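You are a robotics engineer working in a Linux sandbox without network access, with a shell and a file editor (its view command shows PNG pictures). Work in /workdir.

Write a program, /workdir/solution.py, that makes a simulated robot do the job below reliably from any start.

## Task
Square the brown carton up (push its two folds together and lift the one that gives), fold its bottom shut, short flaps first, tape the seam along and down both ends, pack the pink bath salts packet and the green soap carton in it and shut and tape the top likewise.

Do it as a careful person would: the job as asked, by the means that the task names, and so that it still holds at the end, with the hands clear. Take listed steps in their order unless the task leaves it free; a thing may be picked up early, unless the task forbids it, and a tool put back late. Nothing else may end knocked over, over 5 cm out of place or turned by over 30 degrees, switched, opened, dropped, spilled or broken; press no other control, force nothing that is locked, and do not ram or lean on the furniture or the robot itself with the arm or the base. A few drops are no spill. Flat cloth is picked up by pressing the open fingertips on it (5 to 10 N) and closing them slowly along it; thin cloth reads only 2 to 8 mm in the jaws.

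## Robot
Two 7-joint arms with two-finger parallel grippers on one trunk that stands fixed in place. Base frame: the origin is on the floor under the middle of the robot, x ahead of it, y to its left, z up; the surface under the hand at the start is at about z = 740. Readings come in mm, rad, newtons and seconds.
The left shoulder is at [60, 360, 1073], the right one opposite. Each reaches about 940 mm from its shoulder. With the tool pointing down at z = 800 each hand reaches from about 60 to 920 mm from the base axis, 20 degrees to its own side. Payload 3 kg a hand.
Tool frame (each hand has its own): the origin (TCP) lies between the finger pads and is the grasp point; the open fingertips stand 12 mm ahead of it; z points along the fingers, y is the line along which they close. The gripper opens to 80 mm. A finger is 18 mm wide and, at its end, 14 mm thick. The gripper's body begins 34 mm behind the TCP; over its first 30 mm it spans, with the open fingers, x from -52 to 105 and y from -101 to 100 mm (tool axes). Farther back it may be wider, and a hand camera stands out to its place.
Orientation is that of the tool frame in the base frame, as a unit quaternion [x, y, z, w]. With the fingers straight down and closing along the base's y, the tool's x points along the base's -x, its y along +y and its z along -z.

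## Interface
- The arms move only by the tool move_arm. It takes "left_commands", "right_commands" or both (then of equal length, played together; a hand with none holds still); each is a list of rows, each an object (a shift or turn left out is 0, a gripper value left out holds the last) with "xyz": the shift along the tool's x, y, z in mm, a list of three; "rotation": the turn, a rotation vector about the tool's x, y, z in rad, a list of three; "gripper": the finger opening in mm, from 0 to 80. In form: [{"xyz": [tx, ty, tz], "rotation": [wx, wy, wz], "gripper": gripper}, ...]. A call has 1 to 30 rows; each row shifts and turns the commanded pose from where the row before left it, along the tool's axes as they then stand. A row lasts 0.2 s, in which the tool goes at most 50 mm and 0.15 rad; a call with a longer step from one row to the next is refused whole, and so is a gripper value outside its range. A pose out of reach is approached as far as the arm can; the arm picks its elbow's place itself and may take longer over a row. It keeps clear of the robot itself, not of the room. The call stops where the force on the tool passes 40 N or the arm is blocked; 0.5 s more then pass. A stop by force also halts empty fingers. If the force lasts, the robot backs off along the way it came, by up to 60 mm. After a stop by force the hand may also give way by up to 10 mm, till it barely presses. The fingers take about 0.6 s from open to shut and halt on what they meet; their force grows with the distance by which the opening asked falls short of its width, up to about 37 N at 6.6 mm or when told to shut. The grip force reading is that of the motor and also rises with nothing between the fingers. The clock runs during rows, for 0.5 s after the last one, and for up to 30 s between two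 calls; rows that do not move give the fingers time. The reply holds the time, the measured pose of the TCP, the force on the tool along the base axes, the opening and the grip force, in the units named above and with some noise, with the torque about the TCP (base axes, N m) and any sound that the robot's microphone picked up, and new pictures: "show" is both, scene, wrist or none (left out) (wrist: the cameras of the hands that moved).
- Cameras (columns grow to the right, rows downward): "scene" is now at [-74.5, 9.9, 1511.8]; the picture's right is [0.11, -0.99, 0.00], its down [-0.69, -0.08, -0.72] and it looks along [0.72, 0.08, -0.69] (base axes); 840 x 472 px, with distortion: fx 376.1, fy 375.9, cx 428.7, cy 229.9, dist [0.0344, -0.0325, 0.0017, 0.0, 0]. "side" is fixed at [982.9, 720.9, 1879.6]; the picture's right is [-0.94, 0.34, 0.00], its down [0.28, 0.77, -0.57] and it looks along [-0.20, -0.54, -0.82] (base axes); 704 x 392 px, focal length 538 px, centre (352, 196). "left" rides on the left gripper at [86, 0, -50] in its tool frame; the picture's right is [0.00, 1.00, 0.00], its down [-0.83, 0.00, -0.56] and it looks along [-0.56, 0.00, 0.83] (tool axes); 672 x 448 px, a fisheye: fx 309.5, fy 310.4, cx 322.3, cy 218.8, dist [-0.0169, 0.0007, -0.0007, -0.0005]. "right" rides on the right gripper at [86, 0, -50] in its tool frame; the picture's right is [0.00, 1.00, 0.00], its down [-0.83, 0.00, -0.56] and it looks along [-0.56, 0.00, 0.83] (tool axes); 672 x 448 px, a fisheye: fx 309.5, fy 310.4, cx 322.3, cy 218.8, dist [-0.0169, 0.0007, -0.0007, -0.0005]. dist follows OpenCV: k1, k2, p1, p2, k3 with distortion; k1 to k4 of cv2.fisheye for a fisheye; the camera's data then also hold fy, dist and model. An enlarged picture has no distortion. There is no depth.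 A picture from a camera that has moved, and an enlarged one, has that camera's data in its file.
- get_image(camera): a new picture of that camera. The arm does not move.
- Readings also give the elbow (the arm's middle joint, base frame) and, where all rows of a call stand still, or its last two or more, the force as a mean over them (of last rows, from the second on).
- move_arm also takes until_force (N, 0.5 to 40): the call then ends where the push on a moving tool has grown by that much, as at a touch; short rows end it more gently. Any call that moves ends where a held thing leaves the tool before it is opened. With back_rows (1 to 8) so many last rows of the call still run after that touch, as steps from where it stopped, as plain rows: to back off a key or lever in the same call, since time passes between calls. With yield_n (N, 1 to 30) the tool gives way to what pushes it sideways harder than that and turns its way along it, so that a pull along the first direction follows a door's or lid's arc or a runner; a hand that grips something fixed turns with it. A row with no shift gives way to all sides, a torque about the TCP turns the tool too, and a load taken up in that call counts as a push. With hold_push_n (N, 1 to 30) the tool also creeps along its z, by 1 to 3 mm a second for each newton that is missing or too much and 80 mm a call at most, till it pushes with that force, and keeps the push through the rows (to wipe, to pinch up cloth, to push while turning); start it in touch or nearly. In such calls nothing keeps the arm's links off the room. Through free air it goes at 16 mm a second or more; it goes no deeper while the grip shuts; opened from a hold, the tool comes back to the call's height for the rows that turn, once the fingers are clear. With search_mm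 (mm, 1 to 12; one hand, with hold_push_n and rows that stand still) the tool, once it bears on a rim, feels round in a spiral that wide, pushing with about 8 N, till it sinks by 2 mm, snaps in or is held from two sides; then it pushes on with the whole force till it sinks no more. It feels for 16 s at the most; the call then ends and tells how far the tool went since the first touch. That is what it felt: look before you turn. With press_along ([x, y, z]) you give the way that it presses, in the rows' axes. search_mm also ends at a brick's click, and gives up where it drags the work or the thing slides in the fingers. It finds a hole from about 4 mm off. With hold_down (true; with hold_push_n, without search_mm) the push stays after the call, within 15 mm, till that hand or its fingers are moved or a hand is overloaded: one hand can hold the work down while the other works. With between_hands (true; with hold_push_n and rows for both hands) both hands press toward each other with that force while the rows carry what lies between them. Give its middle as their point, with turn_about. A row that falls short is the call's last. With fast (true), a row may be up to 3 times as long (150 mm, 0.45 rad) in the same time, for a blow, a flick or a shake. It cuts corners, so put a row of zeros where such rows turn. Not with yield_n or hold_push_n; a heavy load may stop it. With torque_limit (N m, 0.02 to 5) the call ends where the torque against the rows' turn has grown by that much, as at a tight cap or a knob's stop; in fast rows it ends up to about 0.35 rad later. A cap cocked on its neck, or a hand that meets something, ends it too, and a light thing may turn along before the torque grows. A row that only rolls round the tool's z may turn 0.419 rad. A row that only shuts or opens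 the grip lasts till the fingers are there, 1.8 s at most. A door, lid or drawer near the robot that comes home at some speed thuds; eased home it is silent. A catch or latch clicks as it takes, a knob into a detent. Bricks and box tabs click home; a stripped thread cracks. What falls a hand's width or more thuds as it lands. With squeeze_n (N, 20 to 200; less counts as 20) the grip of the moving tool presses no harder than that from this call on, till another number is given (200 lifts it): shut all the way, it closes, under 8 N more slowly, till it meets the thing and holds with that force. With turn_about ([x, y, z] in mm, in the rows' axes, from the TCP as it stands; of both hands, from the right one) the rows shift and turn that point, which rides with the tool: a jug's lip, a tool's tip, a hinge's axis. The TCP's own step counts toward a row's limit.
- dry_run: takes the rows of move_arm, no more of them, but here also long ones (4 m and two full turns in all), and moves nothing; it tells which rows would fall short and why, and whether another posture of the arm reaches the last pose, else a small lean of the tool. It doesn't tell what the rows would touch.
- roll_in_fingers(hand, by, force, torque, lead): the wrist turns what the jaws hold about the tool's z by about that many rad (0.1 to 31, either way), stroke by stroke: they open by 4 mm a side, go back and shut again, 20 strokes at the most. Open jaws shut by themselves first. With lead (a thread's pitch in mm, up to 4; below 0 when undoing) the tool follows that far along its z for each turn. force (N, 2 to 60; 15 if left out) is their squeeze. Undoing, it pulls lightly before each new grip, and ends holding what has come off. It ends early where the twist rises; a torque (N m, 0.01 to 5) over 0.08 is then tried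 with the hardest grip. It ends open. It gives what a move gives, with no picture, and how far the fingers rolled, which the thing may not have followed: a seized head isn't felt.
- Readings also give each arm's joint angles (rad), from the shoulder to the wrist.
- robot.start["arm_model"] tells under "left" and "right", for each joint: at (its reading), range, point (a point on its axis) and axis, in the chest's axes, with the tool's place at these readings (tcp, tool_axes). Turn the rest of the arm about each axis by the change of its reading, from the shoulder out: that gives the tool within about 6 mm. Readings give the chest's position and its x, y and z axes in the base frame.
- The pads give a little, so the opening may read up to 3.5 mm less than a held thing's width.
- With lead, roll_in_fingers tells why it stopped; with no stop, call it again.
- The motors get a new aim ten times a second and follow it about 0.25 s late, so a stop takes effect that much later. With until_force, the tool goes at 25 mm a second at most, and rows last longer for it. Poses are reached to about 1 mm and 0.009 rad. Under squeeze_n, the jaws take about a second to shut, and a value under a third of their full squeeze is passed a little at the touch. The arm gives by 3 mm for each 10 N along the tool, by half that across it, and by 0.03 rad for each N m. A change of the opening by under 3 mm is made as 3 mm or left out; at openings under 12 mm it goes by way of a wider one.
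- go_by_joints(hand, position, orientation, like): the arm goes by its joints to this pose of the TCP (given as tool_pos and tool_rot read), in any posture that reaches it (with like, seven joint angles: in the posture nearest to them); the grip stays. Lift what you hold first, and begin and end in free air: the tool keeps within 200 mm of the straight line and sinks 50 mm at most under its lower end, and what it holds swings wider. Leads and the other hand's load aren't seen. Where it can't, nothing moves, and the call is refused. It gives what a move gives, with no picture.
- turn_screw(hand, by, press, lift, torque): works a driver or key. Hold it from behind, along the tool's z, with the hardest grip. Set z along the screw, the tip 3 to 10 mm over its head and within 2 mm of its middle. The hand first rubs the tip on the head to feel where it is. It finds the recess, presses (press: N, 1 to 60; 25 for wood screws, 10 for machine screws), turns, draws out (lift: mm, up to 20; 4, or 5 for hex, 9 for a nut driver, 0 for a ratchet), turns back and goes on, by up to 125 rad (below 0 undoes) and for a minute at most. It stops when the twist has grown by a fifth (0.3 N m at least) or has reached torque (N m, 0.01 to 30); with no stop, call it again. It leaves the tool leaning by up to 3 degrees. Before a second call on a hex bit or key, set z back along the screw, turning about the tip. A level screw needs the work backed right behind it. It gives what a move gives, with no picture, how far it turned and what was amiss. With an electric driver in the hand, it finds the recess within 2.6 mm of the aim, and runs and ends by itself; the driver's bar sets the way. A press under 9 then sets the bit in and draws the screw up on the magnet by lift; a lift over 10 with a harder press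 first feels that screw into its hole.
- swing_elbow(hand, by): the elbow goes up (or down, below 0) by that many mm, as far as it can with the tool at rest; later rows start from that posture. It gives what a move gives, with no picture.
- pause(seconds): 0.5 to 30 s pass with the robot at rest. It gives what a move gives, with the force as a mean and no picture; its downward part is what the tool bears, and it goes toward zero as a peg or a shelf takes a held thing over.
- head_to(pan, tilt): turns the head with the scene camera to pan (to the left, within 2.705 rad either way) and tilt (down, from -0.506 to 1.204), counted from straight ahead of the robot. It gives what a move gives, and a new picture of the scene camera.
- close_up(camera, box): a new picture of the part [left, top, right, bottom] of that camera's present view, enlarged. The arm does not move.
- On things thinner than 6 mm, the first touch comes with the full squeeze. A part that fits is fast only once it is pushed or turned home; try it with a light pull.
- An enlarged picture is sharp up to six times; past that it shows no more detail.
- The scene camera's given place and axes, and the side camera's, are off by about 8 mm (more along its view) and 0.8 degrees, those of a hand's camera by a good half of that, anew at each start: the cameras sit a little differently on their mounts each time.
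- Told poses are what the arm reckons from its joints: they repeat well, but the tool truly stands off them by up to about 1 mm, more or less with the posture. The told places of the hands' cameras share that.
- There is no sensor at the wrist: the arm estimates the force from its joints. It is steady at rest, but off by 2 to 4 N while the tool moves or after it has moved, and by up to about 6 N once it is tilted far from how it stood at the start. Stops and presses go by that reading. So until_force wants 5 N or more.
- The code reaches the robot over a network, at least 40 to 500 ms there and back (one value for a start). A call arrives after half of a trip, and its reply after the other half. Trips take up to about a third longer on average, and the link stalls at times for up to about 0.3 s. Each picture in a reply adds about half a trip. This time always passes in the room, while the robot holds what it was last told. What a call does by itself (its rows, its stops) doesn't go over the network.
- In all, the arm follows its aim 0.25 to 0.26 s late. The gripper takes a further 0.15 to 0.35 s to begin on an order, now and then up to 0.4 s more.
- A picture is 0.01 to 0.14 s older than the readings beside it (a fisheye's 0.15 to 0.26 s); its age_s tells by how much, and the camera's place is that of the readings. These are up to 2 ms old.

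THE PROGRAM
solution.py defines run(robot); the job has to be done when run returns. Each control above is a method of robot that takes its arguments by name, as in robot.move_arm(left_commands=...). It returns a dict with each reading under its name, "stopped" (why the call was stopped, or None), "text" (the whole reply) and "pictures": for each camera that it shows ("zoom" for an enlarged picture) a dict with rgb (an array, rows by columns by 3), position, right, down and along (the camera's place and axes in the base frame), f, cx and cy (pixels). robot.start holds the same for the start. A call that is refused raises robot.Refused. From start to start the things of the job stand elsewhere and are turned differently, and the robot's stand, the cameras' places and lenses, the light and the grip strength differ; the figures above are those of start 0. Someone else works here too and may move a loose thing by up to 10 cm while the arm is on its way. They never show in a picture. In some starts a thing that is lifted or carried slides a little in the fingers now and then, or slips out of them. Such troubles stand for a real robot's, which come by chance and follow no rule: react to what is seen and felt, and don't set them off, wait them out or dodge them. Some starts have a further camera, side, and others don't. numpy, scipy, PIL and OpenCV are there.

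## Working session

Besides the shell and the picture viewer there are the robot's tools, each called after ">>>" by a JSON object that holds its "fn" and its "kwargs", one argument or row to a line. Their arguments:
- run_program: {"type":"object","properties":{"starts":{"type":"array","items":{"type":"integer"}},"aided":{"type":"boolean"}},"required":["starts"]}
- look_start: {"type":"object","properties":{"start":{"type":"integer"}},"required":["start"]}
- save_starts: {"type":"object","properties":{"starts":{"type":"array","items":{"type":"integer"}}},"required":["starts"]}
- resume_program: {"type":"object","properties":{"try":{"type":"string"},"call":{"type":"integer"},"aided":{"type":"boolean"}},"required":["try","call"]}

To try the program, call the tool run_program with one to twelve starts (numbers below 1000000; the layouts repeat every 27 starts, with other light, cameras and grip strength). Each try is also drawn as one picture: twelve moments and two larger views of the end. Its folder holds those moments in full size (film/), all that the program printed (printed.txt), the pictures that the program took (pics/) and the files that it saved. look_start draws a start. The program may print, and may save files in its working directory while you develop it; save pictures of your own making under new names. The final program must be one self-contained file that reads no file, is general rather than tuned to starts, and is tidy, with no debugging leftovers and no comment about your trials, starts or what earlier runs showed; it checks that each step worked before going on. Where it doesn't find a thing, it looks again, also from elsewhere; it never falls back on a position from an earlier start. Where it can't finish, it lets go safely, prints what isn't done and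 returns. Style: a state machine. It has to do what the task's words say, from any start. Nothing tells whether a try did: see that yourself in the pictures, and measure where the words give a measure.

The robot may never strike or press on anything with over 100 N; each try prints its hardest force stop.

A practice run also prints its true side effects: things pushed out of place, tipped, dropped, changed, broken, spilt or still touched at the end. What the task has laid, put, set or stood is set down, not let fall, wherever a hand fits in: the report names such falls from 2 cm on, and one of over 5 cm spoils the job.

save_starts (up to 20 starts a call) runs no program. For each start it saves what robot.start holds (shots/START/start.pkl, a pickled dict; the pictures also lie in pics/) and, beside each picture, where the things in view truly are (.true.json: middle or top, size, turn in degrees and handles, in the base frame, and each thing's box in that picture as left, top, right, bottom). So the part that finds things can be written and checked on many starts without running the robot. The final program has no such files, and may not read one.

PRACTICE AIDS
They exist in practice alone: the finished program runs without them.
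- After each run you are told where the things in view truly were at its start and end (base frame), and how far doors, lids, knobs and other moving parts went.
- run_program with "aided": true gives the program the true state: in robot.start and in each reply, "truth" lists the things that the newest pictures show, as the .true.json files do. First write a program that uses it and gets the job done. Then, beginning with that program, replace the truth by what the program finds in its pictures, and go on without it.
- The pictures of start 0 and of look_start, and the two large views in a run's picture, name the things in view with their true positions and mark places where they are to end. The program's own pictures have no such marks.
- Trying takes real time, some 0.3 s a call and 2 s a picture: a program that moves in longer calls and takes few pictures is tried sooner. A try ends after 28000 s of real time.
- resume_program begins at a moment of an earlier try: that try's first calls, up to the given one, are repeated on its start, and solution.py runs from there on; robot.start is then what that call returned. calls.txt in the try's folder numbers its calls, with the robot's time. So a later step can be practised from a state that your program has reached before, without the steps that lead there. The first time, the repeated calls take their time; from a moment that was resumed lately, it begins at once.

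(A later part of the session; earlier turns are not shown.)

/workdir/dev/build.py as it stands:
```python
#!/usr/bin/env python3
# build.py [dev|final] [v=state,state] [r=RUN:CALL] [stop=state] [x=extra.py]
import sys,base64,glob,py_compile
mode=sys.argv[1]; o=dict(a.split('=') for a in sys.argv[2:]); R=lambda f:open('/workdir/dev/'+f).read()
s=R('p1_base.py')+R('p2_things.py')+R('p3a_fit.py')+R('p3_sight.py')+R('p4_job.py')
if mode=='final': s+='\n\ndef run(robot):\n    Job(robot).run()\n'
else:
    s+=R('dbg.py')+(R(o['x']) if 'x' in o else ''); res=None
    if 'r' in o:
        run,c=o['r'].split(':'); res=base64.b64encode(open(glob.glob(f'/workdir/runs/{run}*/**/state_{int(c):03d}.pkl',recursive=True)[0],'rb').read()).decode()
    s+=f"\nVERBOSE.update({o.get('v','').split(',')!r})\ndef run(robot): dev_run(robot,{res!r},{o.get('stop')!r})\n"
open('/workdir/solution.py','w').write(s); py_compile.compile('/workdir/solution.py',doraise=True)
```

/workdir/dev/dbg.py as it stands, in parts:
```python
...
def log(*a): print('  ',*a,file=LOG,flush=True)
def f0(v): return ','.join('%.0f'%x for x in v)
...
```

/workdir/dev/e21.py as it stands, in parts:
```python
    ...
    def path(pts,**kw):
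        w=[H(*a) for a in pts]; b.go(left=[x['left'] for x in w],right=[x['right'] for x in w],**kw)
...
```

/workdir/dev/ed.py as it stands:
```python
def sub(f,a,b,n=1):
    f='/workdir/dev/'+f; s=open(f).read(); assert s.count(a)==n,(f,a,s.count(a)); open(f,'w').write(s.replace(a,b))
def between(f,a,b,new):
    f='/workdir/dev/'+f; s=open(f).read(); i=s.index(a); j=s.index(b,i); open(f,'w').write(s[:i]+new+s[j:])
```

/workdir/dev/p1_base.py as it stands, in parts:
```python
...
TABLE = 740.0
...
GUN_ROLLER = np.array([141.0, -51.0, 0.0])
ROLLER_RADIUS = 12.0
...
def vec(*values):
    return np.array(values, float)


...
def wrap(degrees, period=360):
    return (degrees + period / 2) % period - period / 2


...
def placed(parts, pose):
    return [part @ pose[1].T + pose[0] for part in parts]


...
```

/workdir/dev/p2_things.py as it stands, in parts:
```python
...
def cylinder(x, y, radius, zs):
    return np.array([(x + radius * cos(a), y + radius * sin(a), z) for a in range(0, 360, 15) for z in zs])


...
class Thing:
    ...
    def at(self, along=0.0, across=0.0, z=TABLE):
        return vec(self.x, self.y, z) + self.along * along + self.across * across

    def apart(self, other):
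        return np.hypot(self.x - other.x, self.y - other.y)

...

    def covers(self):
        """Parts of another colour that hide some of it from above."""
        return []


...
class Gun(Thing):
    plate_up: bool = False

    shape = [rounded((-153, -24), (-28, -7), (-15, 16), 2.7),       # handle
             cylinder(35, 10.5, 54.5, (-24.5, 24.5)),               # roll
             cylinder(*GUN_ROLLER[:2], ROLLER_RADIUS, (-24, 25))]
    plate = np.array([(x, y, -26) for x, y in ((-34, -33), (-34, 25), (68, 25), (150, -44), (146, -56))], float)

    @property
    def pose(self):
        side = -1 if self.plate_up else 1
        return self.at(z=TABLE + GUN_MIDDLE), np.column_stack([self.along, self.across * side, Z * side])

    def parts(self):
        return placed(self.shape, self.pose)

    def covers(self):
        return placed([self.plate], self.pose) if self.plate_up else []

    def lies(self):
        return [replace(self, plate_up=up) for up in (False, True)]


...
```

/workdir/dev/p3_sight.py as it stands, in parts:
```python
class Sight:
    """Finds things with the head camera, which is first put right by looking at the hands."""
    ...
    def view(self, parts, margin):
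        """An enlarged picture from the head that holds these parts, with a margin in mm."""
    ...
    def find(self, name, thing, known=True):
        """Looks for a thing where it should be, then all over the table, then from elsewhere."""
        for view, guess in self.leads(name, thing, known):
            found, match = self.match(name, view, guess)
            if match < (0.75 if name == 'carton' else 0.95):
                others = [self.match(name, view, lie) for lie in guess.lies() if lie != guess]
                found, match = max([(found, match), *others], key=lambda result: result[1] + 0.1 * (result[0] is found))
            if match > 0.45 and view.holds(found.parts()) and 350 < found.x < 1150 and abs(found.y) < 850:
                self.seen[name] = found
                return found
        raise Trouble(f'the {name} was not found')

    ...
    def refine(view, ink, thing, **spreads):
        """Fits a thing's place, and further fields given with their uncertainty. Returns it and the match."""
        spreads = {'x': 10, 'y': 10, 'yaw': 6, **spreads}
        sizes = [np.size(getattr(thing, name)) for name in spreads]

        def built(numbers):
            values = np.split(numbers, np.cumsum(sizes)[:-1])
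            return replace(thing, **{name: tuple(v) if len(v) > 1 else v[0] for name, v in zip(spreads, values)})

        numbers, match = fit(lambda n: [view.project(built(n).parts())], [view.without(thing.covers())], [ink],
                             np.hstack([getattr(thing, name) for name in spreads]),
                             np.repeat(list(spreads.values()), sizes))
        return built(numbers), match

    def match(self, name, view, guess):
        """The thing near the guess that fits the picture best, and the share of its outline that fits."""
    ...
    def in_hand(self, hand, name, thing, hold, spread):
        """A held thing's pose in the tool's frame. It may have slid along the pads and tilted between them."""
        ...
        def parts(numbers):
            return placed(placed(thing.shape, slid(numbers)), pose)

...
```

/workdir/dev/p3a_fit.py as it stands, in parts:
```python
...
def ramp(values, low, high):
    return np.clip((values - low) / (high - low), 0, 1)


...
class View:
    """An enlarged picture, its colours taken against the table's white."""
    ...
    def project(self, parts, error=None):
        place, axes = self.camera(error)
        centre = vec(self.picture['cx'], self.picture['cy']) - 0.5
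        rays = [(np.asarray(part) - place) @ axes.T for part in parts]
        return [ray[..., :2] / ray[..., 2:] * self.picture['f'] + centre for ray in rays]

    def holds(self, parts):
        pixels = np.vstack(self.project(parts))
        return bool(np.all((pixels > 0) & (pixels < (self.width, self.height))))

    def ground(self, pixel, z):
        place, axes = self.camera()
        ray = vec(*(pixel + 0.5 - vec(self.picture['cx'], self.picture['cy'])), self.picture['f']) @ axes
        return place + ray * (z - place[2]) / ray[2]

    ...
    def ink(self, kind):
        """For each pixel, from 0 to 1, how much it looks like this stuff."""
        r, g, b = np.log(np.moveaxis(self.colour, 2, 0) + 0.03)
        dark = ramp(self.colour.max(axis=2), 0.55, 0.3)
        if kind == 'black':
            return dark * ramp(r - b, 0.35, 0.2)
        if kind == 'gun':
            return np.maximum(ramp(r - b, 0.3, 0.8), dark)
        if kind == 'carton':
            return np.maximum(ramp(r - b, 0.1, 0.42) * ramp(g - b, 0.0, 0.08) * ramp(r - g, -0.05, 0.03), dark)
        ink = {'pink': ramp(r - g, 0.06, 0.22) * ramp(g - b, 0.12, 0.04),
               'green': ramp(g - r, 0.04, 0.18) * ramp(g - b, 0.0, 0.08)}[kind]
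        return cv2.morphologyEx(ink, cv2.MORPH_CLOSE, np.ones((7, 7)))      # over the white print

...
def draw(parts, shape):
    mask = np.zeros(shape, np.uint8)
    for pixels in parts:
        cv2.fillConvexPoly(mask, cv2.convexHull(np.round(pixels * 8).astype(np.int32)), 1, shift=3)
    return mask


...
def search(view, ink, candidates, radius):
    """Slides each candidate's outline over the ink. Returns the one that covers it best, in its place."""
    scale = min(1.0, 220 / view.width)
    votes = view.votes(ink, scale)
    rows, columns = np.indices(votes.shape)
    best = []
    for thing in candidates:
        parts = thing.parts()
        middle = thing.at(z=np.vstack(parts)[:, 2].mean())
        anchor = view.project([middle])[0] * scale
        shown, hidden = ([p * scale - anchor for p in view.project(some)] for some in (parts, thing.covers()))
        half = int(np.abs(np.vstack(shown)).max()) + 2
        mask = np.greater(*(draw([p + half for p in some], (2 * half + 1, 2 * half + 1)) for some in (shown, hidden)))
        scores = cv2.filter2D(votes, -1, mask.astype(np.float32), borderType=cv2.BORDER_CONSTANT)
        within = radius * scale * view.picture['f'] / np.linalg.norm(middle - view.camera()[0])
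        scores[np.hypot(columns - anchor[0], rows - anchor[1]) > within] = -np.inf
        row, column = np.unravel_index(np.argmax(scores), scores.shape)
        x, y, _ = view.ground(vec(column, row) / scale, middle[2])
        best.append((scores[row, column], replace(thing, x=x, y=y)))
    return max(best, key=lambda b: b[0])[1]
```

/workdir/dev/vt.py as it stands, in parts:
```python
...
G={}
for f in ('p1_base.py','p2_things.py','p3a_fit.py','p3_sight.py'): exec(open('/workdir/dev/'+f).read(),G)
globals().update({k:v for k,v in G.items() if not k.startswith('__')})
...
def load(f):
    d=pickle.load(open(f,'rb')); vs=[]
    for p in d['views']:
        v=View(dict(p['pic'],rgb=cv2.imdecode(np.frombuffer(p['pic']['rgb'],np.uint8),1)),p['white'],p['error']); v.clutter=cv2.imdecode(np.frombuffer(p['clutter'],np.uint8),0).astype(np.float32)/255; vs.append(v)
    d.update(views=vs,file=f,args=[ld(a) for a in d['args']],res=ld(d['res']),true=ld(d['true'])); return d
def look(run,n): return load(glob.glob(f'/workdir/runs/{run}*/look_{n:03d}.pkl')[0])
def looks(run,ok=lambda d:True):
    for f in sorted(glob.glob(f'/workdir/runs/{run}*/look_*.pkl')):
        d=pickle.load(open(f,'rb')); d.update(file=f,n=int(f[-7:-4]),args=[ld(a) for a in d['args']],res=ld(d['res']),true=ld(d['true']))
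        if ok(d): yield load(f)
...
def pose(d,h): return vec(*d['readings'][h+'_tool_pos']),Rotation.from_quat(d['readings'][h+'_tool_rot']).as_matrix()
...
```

View /tmp/o.png

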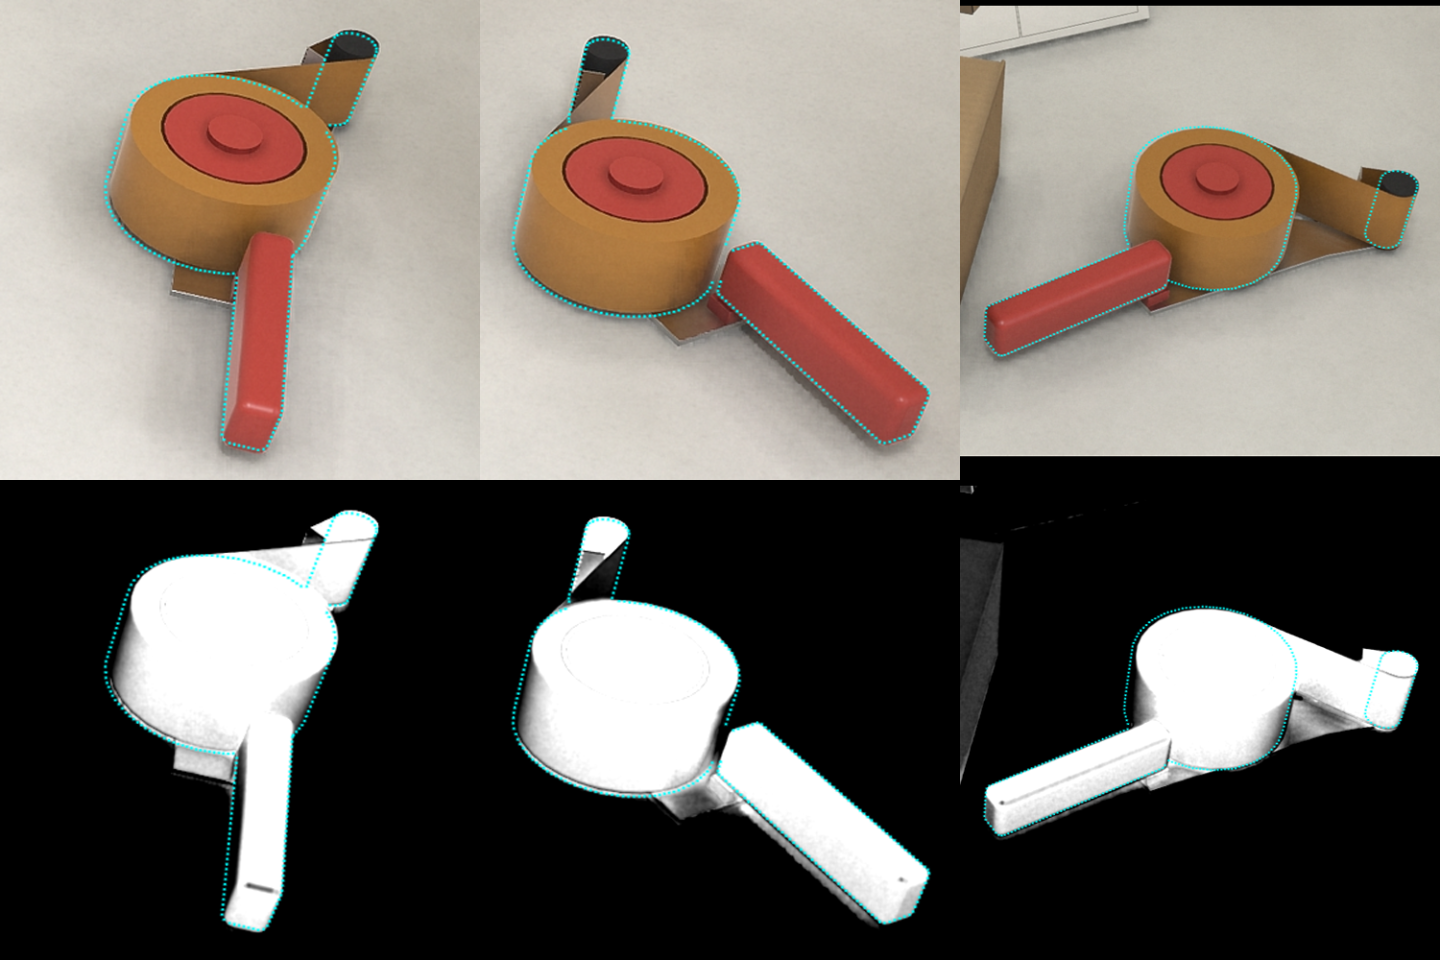

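```bash
cd /workdir/dev; python3 - <<'E'
from ed import *
sub('p2_things.py',"""             cylinder(*GUN_ROLLER[:2], ROLLER_RADIUS, (-24, 25))]
""","""             cylinder(*GUN_ROLLER[:2], ROLLER_RADIUS, (-24, 25)),
             np.array([(x, y, z) for x, y in ((83.5, 35), (130.5, -56.5)) for z in (-24, 24)])]     # tape
""")
sub('p2_things.py',"""    def covers(self):
        return placed([self.plate], self.pose) if self.plate_up else []""","""    def doubtful(self):
        return placed([self.plate], self.pose)""")
sub('p2_things.py',"""    def covers(self):
        \"\"\"Parts of another colour that hide some of it from above.\"\"\"""","""    def doubtful(self):
        \"\"\"Shiny parts, whose colour tells nothing.\"\"\"""")
sub('p3_sight.py',"thing.covers()","thing.doubtful()")
sub('p3a_fit.py',"""        shown, hidden = ([p * scale - anchor for p in view.project(some)] for some in (parts, thing.covers()))
        half = int(np.abs(np.vstack(shown)).max()) + 2
        mask = np.greater(*(draw([p + half for p in some], (2 * half + 1, 2 * half + 1)) for some in (shown, hidden)))
""","""        pixels = [p * scale - anchor for p in view.project(parts)]
        half = int(np.abs(np.vstack(pixels)).max()) + 2
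        mask = draw([p + half for p in pixels], (2 * half + 1, 2 * half + 1))
""")
E
cat > /tmp/a.py <<'E'
import sys; sys.path.insert(0,'/workdir/dev')
from vt import *
s=Sight(None); ink0=View.ink
L=list(looks('0[56]',lambda d:d['kind']=='find' and d['args'][0]=='gun' and d['true']))
L=L[::5]+[d for d in L if '066' in d['file']]
for lo,hi in ((0.3,0.8),(0.2,0.55),(0.12,0.45)):
    def ink(self,k):
        r,g,b=np.log(np.moveaxis(self.colour,2,0)+0.03); return np.maximum(ramp(r-b,lo,hi),ramp(self.colour.max(axis=2),.55,.3))
    View.ink=ink; R=[]
    for d in L:
        t=d['true']; v=d['views'][-1]; g,q=s.match('gun',v,d['res']); _,q2=s.match('gun',v,replace(d['res'],plate_up=not t.plate_up))
        R.append((q,q2,(g.at()-t.at())@g.along,(g.at()-t.at())@g.across,wrap(g.yaw-t.yaw,180),t.plate_up))
    R=np.array(R); print(lo,hi,len(R),'min',R.min(0),'mean',R.mean(0),'max',R.max(0),'up',R[R[:,5]>0,:2].ravel())
E
python3 /tmp/a.py
```

```text
0.3 0.8 9 min [  0.39   0.27  -2.55 -34.9   -0.45   0.  ] mean [ 0.72  0.41 21.44 -3.41 -0.01  0.22] max [  0.91   0.54 179.64   2.02   0.49   1.  ] up [0.54 0.35 0.39 0.54]
0.2 0.55 9 min [ 0.68  0.28 -2.55 -1.25 -0.44  0.  ] mean [ 0.84  0.42  2.3   0.07 -0.02  0.22] max [0.94 0.59 6.36 1.93 0.47 1.  ] up [0.68 0.33 0.82 0.59]
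0.12 0.45 9 min [ 0.81  0.37 -2.41 -0.96 -0.39  0.  ] mean [ 0.9   0.5   2.59 -0.16 -0.01  0.22] max [0.99 0.64 6.65 1.62 0.43 1.  ] up [0.81 0.48 0.84 0.64]
```

```bash
cd /workdir/dev; python3 - <<'E'
from ed import *
sub('p3a_fit.py',"ramp(r - b, 0.3, 0.8)","ramp(r - b, 0.12, 0.45)")
sub('p3a_fit.py',"""        pixels = [p * scale - anchor for p in view.project(parts)]
        half = int(np.abs(np.vstack(pixels)).max()) + 2
        mask = draw([p + half for p in pixels], (2 * half + 1, 2 * half + 1))
""","""        shown, shiny = ([p * scale - anchor for p in view.project(some)] for some in (parts, thing.doubtful()))
        half = int(np.abs(np.vstack(shown)).max()) + 2
        mask = np.greater(*(draw([p + half for p in some], (2 * half + 1, 2 * half + 1)) for some in (shown, shiny)))
""")
E
cat > /tmp/a.py <<'E'
import sys; sys.path.insert(0,'/workdir/dev')
from vt import *
s=Sight(None); R=[]
for d in looks('0[56]',lambda d:d['kind']=='find' and d['args'][0]=='gun' and d['res'] and (d['n']<30 or d['n']>340 and d['n']<390)):
    t=d['res']; v=d['views'][-1]; g,q=s.match('gun',v,t); 
    o=0
    if len(d['views'])>1 and d['n']<30:
        w=d['views'][0]; x,y,_=w.ground(vec(w.width,w.height)/2,TABLE); o=search(w,w.ink('gun'),[Gun(x,y,a) for a in range(-180,180,10)],900).apart(t)
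    R.append((q,g.apart(t),wrap(g.yaw-t.yaw),o))
R=np.array(R); print(len(R),R.min(0),R.mean(0),R.max(0))
R=[]
class A: pass
for d in looks('0[56]',lambda d:d['kind']=='in_hand' and d['args'][1]=='gun' and d['res']):
    s.arms=A(); s.arms.pose=lambda h:pose(d,h); s.arms.opening=lambda h:22; s.view=lambda *a:d['views'][0]
    Q=[]; f0=G['fit']
    def f(*a,**k):
        r=f0(*a,**k); Q.append(r[1]); return r
    G['fit']=f; r=s.in_hand(*d['args']); G['fit']=f0; h=d['args'][3]
    R.append((max(Q),*(r[0]-h[0])[::2],np.degrees(Rotation.from_matrix(r[1]@h[1].T).as_rotvec()[1])))
R=np.array(R); print(len(R),R.min(0),np.median(R,0),np.sort(R,0)[-2])
E
python3 /tmp/a.py
```

```text
Traceback (most recent call last):
  File "/tmp/a.py", line 7, in <module>
    if len(d['views'])>1 and d['n']<30:
                             ~^^^^^
KeyError: 'n'
```

```bash
cd /workdir/dev; sed -i "s/d.update(views=vs,file=f,/d.update(views=vs,file=f,n=int(f[-7:-4]),/" vt.py; python3 /tmp/a.py
```

```text
57 [   0.22    0.28 -119.19    0.  ] [  0.83   8.01 -12.37  34.64] [ 0.97 73.36  0.52 93.28]
44 [ 0.57  0.76 -5.76 -1.21] [ 0.75  3.79  0.02 -0.45] [0.86 6.53 2.22 1.93]
```

```bash
cd /workdir/dev; python3 - <<'E'
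from ed import *
sub('p3a_fit.py',"""        shown, shiny = ([p * scale - anchor for p in view.project(some)] for some in (parts, thing.doubtful()))
        half = int(np.abs(np.vstack(shown)).max()) + 2
        mask = np.greater(*(draw([p + half for p in some], (2 * half + 1, 2 * half + 1)) for some in (shown, shiny)))
""","""        shown, hidden = ([p * scale - anchor for p in view.project(some)] for some in (parts, thing.covers()))
        half = int(np.abs(np.vstack(shown)).max()) + 2
        mask = np.greater(*(draw([p + half for p in some], (2 * half + 1, 2 * half + 1)) for some in (shown, hidden)))
""")
sub('p2_things.py',"""    def doubtful(self):
        \"\"\"Shiny parts, whose colour tells nothing.\"\"\"
        return []
""","""    def shiny(self):
        \"\"\"Parts whose colour tells nothing.\"\"\"
        return []

    def covers(self):
        \"\"\"Those of them that hide some of the rest.\"\"\"
        return []
""")
sub('p2_things.py',"""    def doubtful(self):
        return placed([self.plate], self.pose)
""","""    def shiny(self):
        return placed([self.plate], self.pose)

    def covers(self):
        return self.shiny() if self.plate_up else []
""")
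sub('p3_sight.py',"thing.doubtful()","thing.shiny()")
E
python3 /tmp/a.py; cat > /tmp/b.py <<'E'
import sys; sys.path.insert(0,'/workdir/dev')
from vt import *
s=Sight(None); d=look('065',391); t=Gun(640,-532,-25,True)
for i,w in enumerate(d['views']):
    x,y,_=w.ground(vec(w.width,w.height)/2,TABLE); o=search(w,w.ink('gun'),[Gun(x,y,a,u) for a in range(-180,180,10) for u in (False,True)],900)
    print(i,w.holds(t.parts()),round(o.apart(t)),o.yaw,o.plate_up,[round(float(s.match('gun',w,replace(o,plate_up=u))[1]),2) for u in (False,True)])
E
python3 /tmp/b.py
```

```text
57 [ 0.78  0.28 -0.26  0.  ] [ 0.9   0.61 -0.01  4.76] [ 0.97  1.42  0.52 15.17]
44 [ 0.57  0.76 -5.76 -1.21] [ 0.75  3.79  0.02 -0.45] [0.86 6.53 2.22 1.93]
0 True 10 -30 True [0.43, 0.85]
1 True 15 -10 True [0.57, 1.0]
2 False 1450 120 False [0.09, 0.16]
3 True 14 -20 True [0.3, 0.98]
4 False 896 100 False [0.17, 0.23]
5 True 653 110 False [0.2, 0.38]
6 False 618 100 False [0.14, 0.33]
7 False 499 -100 True [0.26, 0.36]
8 True 12 -20 True [0.31, 0.92]
```

```bash
cd /workdir/dev; sed -i 's/if match > 0.45 and/if match > 0.5 and/' p3_sight.py; ./build.py dev
```

```text
(no output)
```

>>> {"fn": "run_program", "kwargs": {
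  "starts": [20,21,23,24,25,26,31,33,37,42,49,16],
  "aided": true
}}

```text
start 20: the program ran to its end; ended at 785 s after 337 calls; force stops 0; side effects: none; picture: runs/067_start20/film.png
truly, at the start (base frame, mm): brown carton middle [633.0, -106.0, 742.0], turned -63.0 degrees; pink bath salts packet middle [677.0, 111.0, 761.0], turned -134.0 degrees; brown carton inside top [593.0, -126.0, 818.0], turned -63.0 degrees; green soap carton middle [556.0, 143.0, 756.0], turned 163.0 degrees; brown carton back bottom flap middle [622.0, -280.0, 751.0], turned to 0.0 degrees (shut 90.0, open 0.0); brown carton front bottom flap middle [554.0, -146.0, 742.0], turned to 0.0 degrees (shut 90.0, open 0.0); brown carton left bottom flap middle [544.0, -118.0, 748.0], turned to 0.0 degrees (shut 90.0, open 0.0); brown carton right bottom flap middle [639.0, -305.0, 744.0], turned to -0.0 degrees (shut 90.0, open 0.0); brown carton back wall middle [701.0, -240.0, 751.0], turned to 178.0 degrees (shut 90.0, open 0.0); brown carton left wall middle [619.0, -79.0, 748.0], turned to 2.0 degrees (shut 90.0, open 0.0); red tape gun middle [645.0, -495.0, 769.0], turned 14.0 degrees; brown carton back top flap middle [780.0, -199.0, 751.0], turned to 0.0 degrees (shut 90.0, open 0.0); brown carton left top flap middle [695.0, -41.0, 748.0], turned to 0.0 degrees (shut 90.0, open 0.0); brown carton front top flap middle [712.0, -66.0, 742.0], turned to 0.0 degrees (shut 90.0, open 0.0)
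truly, at the end (base frame, mm): brown carton middle [660.0, -143.0, 792.0], turned 160.0 degrees; pink bath salts packet middle [687.0, -57.0, 764.0], turned -111.0 degrees; brown carton inside top [686.0, -71.0, 748.0], turned 160.0 degrees; green soap carton middle [687.0, -57.0, 801.0], turned -111.0 degrees; red tape gun middle [645.0, -495.0, 769.0], turned 14.0 degrees
truly, parts that move: brown carton back bottom flap turns from 90 (shut) to 0 (open) degrees: 0 at the start, 0 to 90.4 on the way, 90 at the end; brown carton front bottom flap turns from 90 (shut) to 0 (open) degrees: 0 at the start, -2.2 to 90.4 on the way, 90 at the end; brown carton left bottom flap turns from 90 (shut) to 0 (open) degrees: 0 at the start, 0 to 160.9 on the way, 89.7 at the end; brown carton right bottom flap turns from 90 (shut) to 0 (open) degrees: -0 at the start, -0 to 160.1 on the way, 89.7 at the end; brown carton back wall turns from 90 (shut) to 0 (open) degrees: 178 at the start, 45 to 178 on the way, 92.5 at the end; brown carton left wall turns from 90 (shut) to 0 (open) degrees: 2 at the start, 2 to 135 on the way, 87.5 at the end; brown carton back top flap turns from 90 (shut) to 0 (open) degrees: 0 at the start, -55.5 to 90.4 on the way, 90.4 at the end; brown carton left top flap turns from 90 (shut) to 0 (open) degrees: 0 at the start, -26.3 to 157.3 on the way, 90.8 at the end
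tape: 213 mm along the seam, 62 and 62 mm down the ends
tape: 213 mm along the seam, 90 and 90 mm down the ends
The carton is packed, and taped at the bottom and the top.

start 21: the program ran to its end; ended at 715 s after 353 calls; force stops 0; side effects: none; picture: runs/067_start21/film.png
truly, at the start (base frame, mm): brown carton middle [697.0, -31.0, 742.0], turned -86.0 degrees; pink bath salts packet middle [852.0, 167.0, 761.0], turned -4.0 degrees; brown carton inside top [653.0, -34.0, 818.0], turned -86.0 degrees; green soap carton middle [716.0, 250.0, 756.0], turned -151.0 degrees; brown carton back bottom flap middle [618.0, -186.0, 751.0], turned to 0.0 degrees (shut 90.0, open 0.0); brown carton right bottom flap middle [624.0, -216.0, 744.0], turned to -0.0 degrees (shut 90.0, open 0.0); brown carton back wall middle [707.0, -181.0, 751.0], turned to 178.0 degrees (shut 90.0, open 0.0); brown carton back top flap middle [795.0, -175.0, 751.0], turned to 0.0 degrees (shut 90.0, open 0.0); brown carton front bottom flap middle [609.0, -37.0, 742.0], turned to 0.0 degrees (shut 90.0, open 0.0); brown carton left bottom flap middle [611.0, -6.0, 748.0], turned to 0.0 degrees (shut 90.0, open 0.0); red tape gun middle [789.0, -429.0, 769.0], turned 20.0 degrees; brown carton left wall middle [696.0, -1.0, 748.0], turned to 2.0 degrees (shut 90.0, open 0.0); brown carton front top flap middle [786.0, -25.0, 742.0], turned to 0.0 degrees (shut 90.0, open 0.0); brown carton left top flap middle [780.0, 4.0, 748.0], turned to 0.0 degrees (shut 90.0, open 0.0)
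truly, at the end (base frame, mm): brown carton middle [659.0, -144.0, 792.0], turned 160.0 degrees; pink bath salts packet middle [686.0, -60.0, 764.0], turned 70.0 degrees; brown carton inside top [685.0, -72.0, 748.0], turned 160.0 degrees; green soap carton middle [687.0, -58.0, 801.0], turned 70.0 degrees
truly, parts that move: brown carton back bottom flap turns from 90 (shut) to 0 (open) degrees: 0 at the start, 0 to 90.4 on the way, 90 at the end; brown carton right bottom flap turns from 90 (shut) to 0 (open) degrees: -0 at the start, -0 to 159.1 on the way, 89.7 at the end; brown carton back wall turns from 90 (shut) to 0 (open) degrees: 178 at the start, 45 to 178 on the way, 92.6 at the end; brown carton back top flap turns from 90 (shut) to 0 (open) degrees: 0 at the start, -55.2 to 90.4 on the way, 90.4 at the end; brown carton front bottom flap turns from 90 (shut) to 0 (open) degrees: 0 at the start, 0 to 90.3 on the way, 90 at the end; brown carton left bottom flap turns from 90 (shut) to 0 (open) degrees: 0 at the start, 0 to 158.2 on the way, 89.7 at the end; brown carton left wall turns from 90 (shut) to 0 (open) degrees: 2 at the start, 2 to 135 on the way, 87.4 at the end; brown carton front top flap turns from 90 (shut) to 0 (open) degrees: 0 at the start, -54.9 to 90.4 on the way, 90.3 at the end
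tape: 213 mm along the seam, 62 and 62 mm down the ends
pack: the fingers did not close on the green packet
tape: 213 mm along the seam, 90 and 90 mm down the ends
The carton is packed, and taped at the bottom and the top.

start 23: the program ran to its end; ended at 650 s after 336 calls; force stops 0; side effects: none; picture: runs/067_start23/film.png
truly, at the start (base frame, mm): brown carton middle [707.0, -59.0, 742.0], turned -84.0 degrees; pink bath salts packet middle [591.0, 343.0, 761.0], turned -2.0 degrees; brown carton inside top [662.0, -64.0, 818.0], turned -84.0 degrees; green soap carton middle [613.0, 168.0, 756.0], turned -48.0 degrees; brown carton front bottom flap middle [619.0, -69.0, 742.0], turned to 0.0 degrees (shut 90.0, open 0.0); brown carton back bottom flap middle [634.0, -218.0, 751.0], turned to 0.0 degrees (shut 90.0, open 0.0); brown carton left bottom flap middle [619.0, -38.0, 748.0], turned to 0.0 degrees (shut 90.0, open 0.0); brown carton right bottom flap middle [641.0, -247.0, 744.0], turned to -0.0 degrees (shut 90.0, open 0.0); brown carton back wall middle [723.0, -208.0, 751.0], turned to 178.0 degrees (shut 90.0, open 0.0); brown carton left wall middle [704.0, -29.0, 748.0], turned to 2.0 degrees (shut 90.0, open 0.0); brown carton left top flap middle [788.0, -20.0, 748.0], turned to 0.0 degrees (shut 90.0, open 0.0); brown carton front top flap middle [795.0, -50.0, 742.0], turned to 0.0 degrees (shut 90.0, open 0.0); brown carton back top flap middle [811.0, -199.0, 751.0], turned to 0.0 degrees (shut 90.0, open 0.0); red tape gun middle [722.0, -407.0, 769.0], turned 1.0 degrees
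truly, at the end (base frame, mm): brown carton middle [659.0, -144.0, 792.0], turned 160.0 degrees; pink bath salts packet middle [687.0, -59.0, 764.0], turned 70.0 degrees; brown carton inside top [685.0, -72.0, 748.0], turned 160.0 degrees; green soap carton middle [687.0, -58.0, 801.0], turned 70.0 degrees
truly, parts that move: brown carton front bottom flap turns from 90 (shut) to 0 (open) degrees: 0 at the start, -1.8 to 90.3 on the way, 90 at the end; brown carton back bottom flap turns from 90 (shut) to 0 (open) degrees: 0 at the start, 0 to 90.3 on the way, 90 at the end; brown carton left bottom flap turns from 90 (shut) to 0 (open) degrees: 0 at the start, 0 to 158.3 on the way, 89.7 at the end; brown carton right bottom flap turns from 90 (shut) to 0 (open) degrees: -0 at the start, -0 to 158.5 on the way, 89.7 at the end; brown carton back wall turns from 90 (shut) to 0 (open) degrees: 178 at the start, 45 to 178 on the way, 92.5 at the end; brown carton left wall turns from 90 (shut) to 0 (open) degrees: 2 at the start, 2 to 135 on the way, 87.5 at the end; brown carton left top flap turns from 90 (shut) to 0 (open) degrees: 0 at the start, -25.3 to 162.3 on the way, 92.5 at the end; brown carton front top flap turns from 90 (shut) to 0 (open) degrees: 0 at the start, -54.1 to 90.4 on the way, 90.3 at the end
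tape: 213 mm along the seam, 62 and 62 mm down the ends
pack: the arm was stopped: stopped in row 5 (left hand): the force on the tool changed by as much as was asked; the commanded pose now lies on the row's line, as far along as the tool got
tape: 213 mm along the seam, 90 and 90 mm down the ends
The carton is packed, and taped at the bottom and the top.

start 24: the program ran to its end; ended at 676 s after 349 calls; force stops 0; side effects: none; picture: runs/067_start24/film.png
truly, at the start (base frame, mm): brown carton middle [652.0, -198.0, 742.0], turned -76.0 degrees; pink bath salts packet middle [656.0, 150.0, 761.0], turned -25.0 degrees; brown carton inside top [609.0, -208.0, 818.0], turned -76.0 degrees; green soap carton middle [696.0, -9.0, 756.0], turned -17.0 degrees; brown carton back bottom flap middle [601.0, -364.0, 751.0], turned to 0.0 degrees (shut 90.0, open 0.0); brown carton right bottom flap middle [612.0, -393.0, 744.0], turned to -0.0 degrees (shut 90.0, open 0.0); brown carton front bottom flap middle [566.0, -219.0, 742.0], turned to 0.0 degrees (shut 90.0, open 0.0); brown carton left bottom flap middle [563.0, -188.0, 748.0], turned to 0.0 degrees (shut 90.0, open 0.0); brown carton back wall middle [688.0, -343.0, 751.0], turned to 178.0 degrees (shut 90.0, open 0.0); brown carton left wall middle [645.0, -168.0, 748.0], turned to 2.0 degrees (shut 90.0, open 0.0); brown carton back top flap middle [774.0, -323.0, 751.0], turned to 0.0 degrees (shut 90.0, open 0.0); brown carton front top flap middle [739.0, -177.0, 742.0], turned to 0.0 degrees (shut 90.0, open 0.0); brown carton left top flap middle [728.0, -148.0, 748.0], turned to 0.0 degrees (shut 90.0, open 0.0); red tape gun middle [736.0, -569.0, 769.0], turned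 25.0 degrees
truly, at the end (base frame, mm): brown carton middle [634.0, -181.0, 792.0], turned 160.0 degrees; pink bath salts packet middle [661.0, -97.0, 764.0], turned 70.0 degrees; brown carton inside top [661.0, -109.0, 748.0], turned 160.0 degrees; green soap carton middle [662.0, -94.0, 801.0], turned 70.0 degrees
truly, parts that move: brown carton back bottom flap turns from 90 (shut) to 0 (open) degrees: 0 at the start, 0 to 90.4 on the way, 90 at the end; brown carton right bottom flap turns from 90 (shut) to 0 (open) degrees: -0 at the start, -0 to 155.4 on the way, 89.7 at the end; brown carton front bottom flap turns from 90 (shut) to 0 (open) degrees: 0 at the start, -2.3 to 90.4 on the way, 90 at the end; brown carton left bottom flap turns from 90 (shut) to 0 (open) degrees: 0 at the start, 0 to 162.2 on the way, 89.7 at the end; brown carton back wall turns from 90 (shut) to 0 (open) degrees: 178 at the start, 45 to 178 on the way, 92.6 at the end; brown carton left wall turns from 90 (shut) to 0 (open) degrees: 2 at the start, 2 to 135 on the way, 87.4 at the end; brown carton back top flap turns from 90 (shut) to 0 (open) degrees: 0 at the start, -54.4 to 90.4 on the way, 90.4 at the end; brown carton front top flap turns from 90 (shut) to 0 (open) degrees: 0 at the start, -54.7 to 90.4 on the way, 90.3 at the end
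tape: 213 mm along the seam, 62 and 62 mm down the ends
pack: the arm was stopped: stopped in row 5 (left hand): the force on the tool changed by as much as was asked; the commanded pose now lies on the row's line, as far along as the tool got
tape: 213 mm along the seam, 90 and 90 mm down the ends
The carton is packed, and taped at the bottom and the top.

start 25: the program ran to its end; ended at 674 s after 337 calls; force stops 0; side effects: none; picture: runs/067_start25/film.png
truly, at the start (base frame, mm): brown carton middle [663.0, -218.0, 742.0], turned -72.0 degrees; pink bath salts packet middle [850.0, 65.0, 761.0], turned -155.0 degrees; brown carton inside top [621.0, -232.0, 818.0], turned -72.0 degrees; green soap carton middle [602.0, -4.0, 756.0], turned -22.0 degrees; brown carton back bottom flap middle [624.0, -388.0, 751.0], turned to 0.0 degrees (shut 90.0, open 0.0); brown carton back wall middle [708.0, -361.0, 751.0], turned to 178.0 degrees (shut 90.0, open 0.0); brown carton front bottom flap middle [579.0, -245.0, 742.0], turned to 0.0 degrees (shut 90.0, open 0.0); brown carton left bottom flap middle [573.0, -215.0, 748.0], turned to 0.0 degrees (shut 90.0, open 0.0); brown carton left wall middle [654.0, -190.0, 748.0], turned to 2.0 degrees (shut 90.0, open 0.0); brown carton back top flap middle [793.0, -334.0, 751.0], turned to 0.0 degrees (shut 90.0, open 0.0); red tape gun middle [741.0, -604.0, 769.0], turned -17.0 degrees; brown carton left top flap middle [735.0, -164.0, 748.0], turned to 0.0 degrees (shut 90.0, open 0.0); brown carton front top flap middle [748.0, -192.0, 742.0], turned to 0.0 degrees (shut 90.0, open 0.0)
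truly, at the end (base frame, mm): brown carton middle [657.0, -200.0, 792.0], turned 160.0 degrees; pink bath salts packet middle [685.0, -114.0, 764.0], turned 70.0 degrees; brown carton inside top [684.0, -128.0, 748.0], turned 160.0 degrees; green soap carton middle [685.0, -115.0, 801.0], turned 70.0 degrees
truly, parts that move: brown carton back bottom flap turns from 90 (shut) to 0 (open) degrees: 0 at the start, 0 to 90.4 on the way, 90 at the end; brown carton back wall turns from 90 (shut) to 0 (open) degrees: 178 at the start, 45 to 178 on the way, 92.6 at the end; brown carton front bottom flap turns from 90 (shut) to 0 (open) degrees: 0 at the start, -1.9 to 90.3 on the way, 90 at the end; brown carton left bottom flap turns from 90 (shut) to 0 (open) degrees: 0 at the start, 0 to 156 on the way, 89.7 at the end; brown carton left wall turns from 90 (shut) to 0 (open) degrees: 2 at the start, 2 to 135 on the way, 87.4 at the end; brown carton back top flap turns from 90 (shut) to 0 (open) degrees: 0 at the start, -53.2 to 90.4 on the way, 90.4 at the end; brown carton left top flap turns from 90 (shut) to 0 (open) degrees: 0 at the start, -25.1 to 160.5 on the way, 91.7 at the end; brown carton front top flap turns from 90 (shut) to 0 (open) degrees: 0 at the start, -53.5 to 90.4 on the way, 90.3 at the end
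tape: 213 mm along the seam, 62 and 62 mm down the ends
tape: 213 mm along the seam, 90 and 90 mm down the ends
The carton is packed, and taped at the bottom and the top.

start 26: the program ran to its end; ended at 721 s after 356 calls; force stops 0; side effects: none; picture: runs/067_start26/film.png
truly, at the start (base frame, mm): brown carton middle [709.0, -189.0, 742.0], turned -79.0 degrees; pink bath salts packet middle [810.0, 132.0, 761.0], turned 109.0 degrees; brown carton inside top [665.0, -197.0, 818.0], turned -79.0 degrees; green soap carton middle [629.0, 41.0, 756.0], turned -71.0 degrees; brown carton back bottom flap middle [649.0, -352.0, 751.0], turned to 0.0 degrees (shut 90.0, open 0.0); brown carton back wall middle [736.0, -336.0, 751.0], turned to 178.0 degrees (shut 90.0, open 0.0); brown carton front bottom flap middle [621.0, -205.0, 742.0], turned to 0.0 degrees (shut 90.0, open 0.0); brown carton left bottom flap middle [620.0, -175.0, 748.0], turned to 0.0 degrees (shut 90.0, open 0.0); brown carton left wall middle [703.0, -159.0, 748.0], turned to 2.0 degrees (shut 90.0, open 0.0); brown carton back top flap middle [824.0, -320.0, 751.0], turned to 0.0 degrees (shut 90.0, open 0.0); red tape gun middle [707.0, -585.0, 769.0], turned 6.0 degrees; brown carton front top flap middle [796.0, -172.0, 742.0], turned to 0.0 degrees (shut 90.0, open 0.0); brown carton left top flap middle [787.0, -143.0, 748.0], turned to 0.0 degrees (shut 90.0, open 0.0)
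truly, at the end (base frame, mm): brown carton middle [657.0, -199.0, 792.0], turned 160.0 degrees; pink bath salts packet middle [683.0, -115.0, 764.0], turned -110.0 degrees; brown carton inside top [684.0, -127.0, 748.0], turned 160.0 degrees; green soap carton middle [686.0, -113.0, 801.0], turned 70.0 degrees
truly, parts that move: brown carton back bottom flap turns from 90 (shut) to 0 (open) degrees: 0 at the start, 0 to 90.4 on the way, 90 at the end; brown carton back wall turns from 90 (shut) to 0 (open) degrees: 178 at the start, 45 to 178 on the way, 92.5 at the end; brown carton front bottom flap turns from 90 (shut) to 0 (open) degrees: 0 at the start, -2 to 90.4 on the way, 90 at the end; brown carton left bottom flap turns from 90 (shut) to 0 (open) degrees: 0 at the start, 0 to 157.8 on the way, 89.7 at the end; brown carton left wall turns from 90 (shut) to 0 (open) degrees: 2 at the start, 2 to 135 on the way, 87.5 at the end; brown carton back top flap turns from 90 (shut) to 0 (open) degrees: 0 at the start, -53.7 to 90.4 on the way, 90.4 at the end; brown carton front top flap turns from 90 (shut) to 0 (open) degrees: 0 at the start, -54.4 to 90.4 on the way, 90.3 at the end; brown carton left top flap turns from 90 (shut) to 0 (open) degrees: 0 at the start, -26.3 to 160.8 on the way, 91.9 at the end
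tape_far_end: the held thing has slipped out of the fingers
tape: 213 mm along the seam, 62 and 62 mm down the ends
tape: 213 mm along the seam, 90 and 90 mm down the ends
The carton is packed, and taped at the bottom and the top.

start 31: the program ran to its end; ended at 741 s after 355 calls; force stops 0; side effects: none; picture: runs/067_start31/film.png
truly, at the start (base frame, mm): brown carton middle [755.0, -25.0, 742.0], turned -90.0 degrees; pink bath salts packet middle [612.0, 196.0, 761.0], turned -114.0 degrees; brown carton inside top [710.0, -25.0, 818.0], turned -90.0 degrees; green soap carton middle [752.0, 138.0, 756.0], turned -98.0 degrees; brown carton back bottom flap middle [666.0, -175.0, 751.0], turned to 0.0 degrees (shut 90.0, open 0.0); brown carton right bottom flap middle [670.0, -205.0, 744.0], turned to -0.0 degrees (shut 90.0, open 0.0); brown carton left bottom flap middle [670.0, 5.0, 748.0], turned to 0.0 degrees (shut 90.0, open 0.0); brown carton back wall middle [755.0, -175.0, 751.0], turned to 178.0 degrees (shut 90.0, open 0.0); brown carton front bottom flap middle [666.0, -25.0, 742.0], turned to 0.0 degrees (shut 90.0, open 0.0); brown carton left wall middle [755.0, 5.0, 748.0], turned to 2.0 degrees (shut 90.0, open 0.0); brown carton back top flap middle [844.0, -175.0, 751.0], turned to 0.0 degrees (shut 90.0, open 0.0); brown carton front top flap middle [844.0, -25.0, 742.0], turned to 0.0 degrees (shut 90.0, open 0.0); brown carton left top flap middle [840.0, 5.0, 748.0], turned to 0.0 degrees (shut 90.0, open 0.0); red tape gun middle [794.0, -436.0, 769.0], turned 10.0 degrees
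truly, at the end (base frame, mm): brown carton middle [673.0, -145.0, 792.0], turned 159.0 degrees; pink bath salts packet middle [699.0, -61.0, 764.0], turned -111.0 degrees; brown carton inside top [700.0, -73.0, 748.0], turned 159.0 degrees; green soap carton middle [700.0, -59.0, 801.0], turned -111.0 degrees
truly, parts that move: brown carton back bottom flap turns from 90 (shut) to 0 (open) degrees: 0 at the start, 0 to 90.4 on the way, 90 at the end; brown carton right bottom flap turns from 90 (shut) to 0 (open) degrees: -0 at the start, -0 to 155.5 on the way, 89.7 at the end; brown carton left bottom flap turns from 90 (shut) to 0 (open) degrees: 0 at the start, 0 to 165.4 on the way, 91.4 at the end; brown carton back wall turns from 90 (shut) to 0 (open) degrees: 178 at the start, 45 to 178 on the way, 92.6 at the end; brown carton front bottom flap turns from 90 (shut) to 0 (open) degrees: 0 at the start, 0 to 90.4 on the way, 90 at the end; brown carton left wall turns from 90 (shut) to 0 (open) degrees: 2 at the start, 2 to 135 on the way, 87.4 at the end; brown carton back top flap turns from 90 (shut) to 0 (open) degrees: 0 at the start, -54.1 to 90.4 on the way, 90.4 at the end; brown carton front top flap turns from 90 (shut) to 0 (open) degrees: 0 at the start, -54.8 to 90.4 on the way, 90.3 at the end
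tape: 213 mm along the seam, 62 and 62 mm down the ends
take_gun: the held thing has slipped out of the fingers
tape: 213 mm along the seam, 90 and 90 mm down the ends
The carton is packed, and taped at the bottom and the top.

start 33: the program ran to its end; ended at 805 s after 384 calls; force stops 0; side effects: none; picture: runs/067_start33/film.png
truly, at the start (base frame, mm): brown carton middle [605.0, -125.0, 742.0], turned -90.0 degrees; pink bath salts packet middle [731.0, 152.0, 761.0], turned 136.0 degrees; brown carton inside top [560.0, -125.0, 818.0], turned -90.0 degrees; green soap carton middle [546.0, 199.0, 756.0], turned -108.0 degrees; brown carton back bottom flap middle [516.0, -275.0, 751.0], turned to 0.0 degrees (shut 90.0, open 0.0); brown carton right bottom flap middle [520.0, -305.0, 744.0], turned to -0.0 degrees (shut 90.0, open 0.0); brown carton back wall middle [605.0, -275.0, 751.0], turned to 178.0 degrees (shut 90.0, open 0.0); brown carton front bottom flap middle [516.0, -125.0, 742.0], turned to 0.0 degrees (shut 90.0, open 0.0); brown carton left bottom flap middle [520.0, -95.0, 748.0], turned to 0.0 degrees (shut 90.0, open 0.0); brown carton back top flap middle [694.0, -275.0, 751.0], turned to 0.0 degrees (shut 90.0, open 0.0); brown carton left wall middle [605.0, -95.0, 748.0], turned to 2.0 degrees (shut 90.0, open 0.0); brown carton front top flap middle [694.0, -125.0, 742.0], turned to 0.0 degrees (shut 90.0, open 0.0); red tape gun middle [644.0, -536.0, 769.0], turned 10.0 degrees; brown carton left top flap middle [690.0, -95.0, 748.0], turned to 0.0 degrees (shut 90.0, open 0.0)
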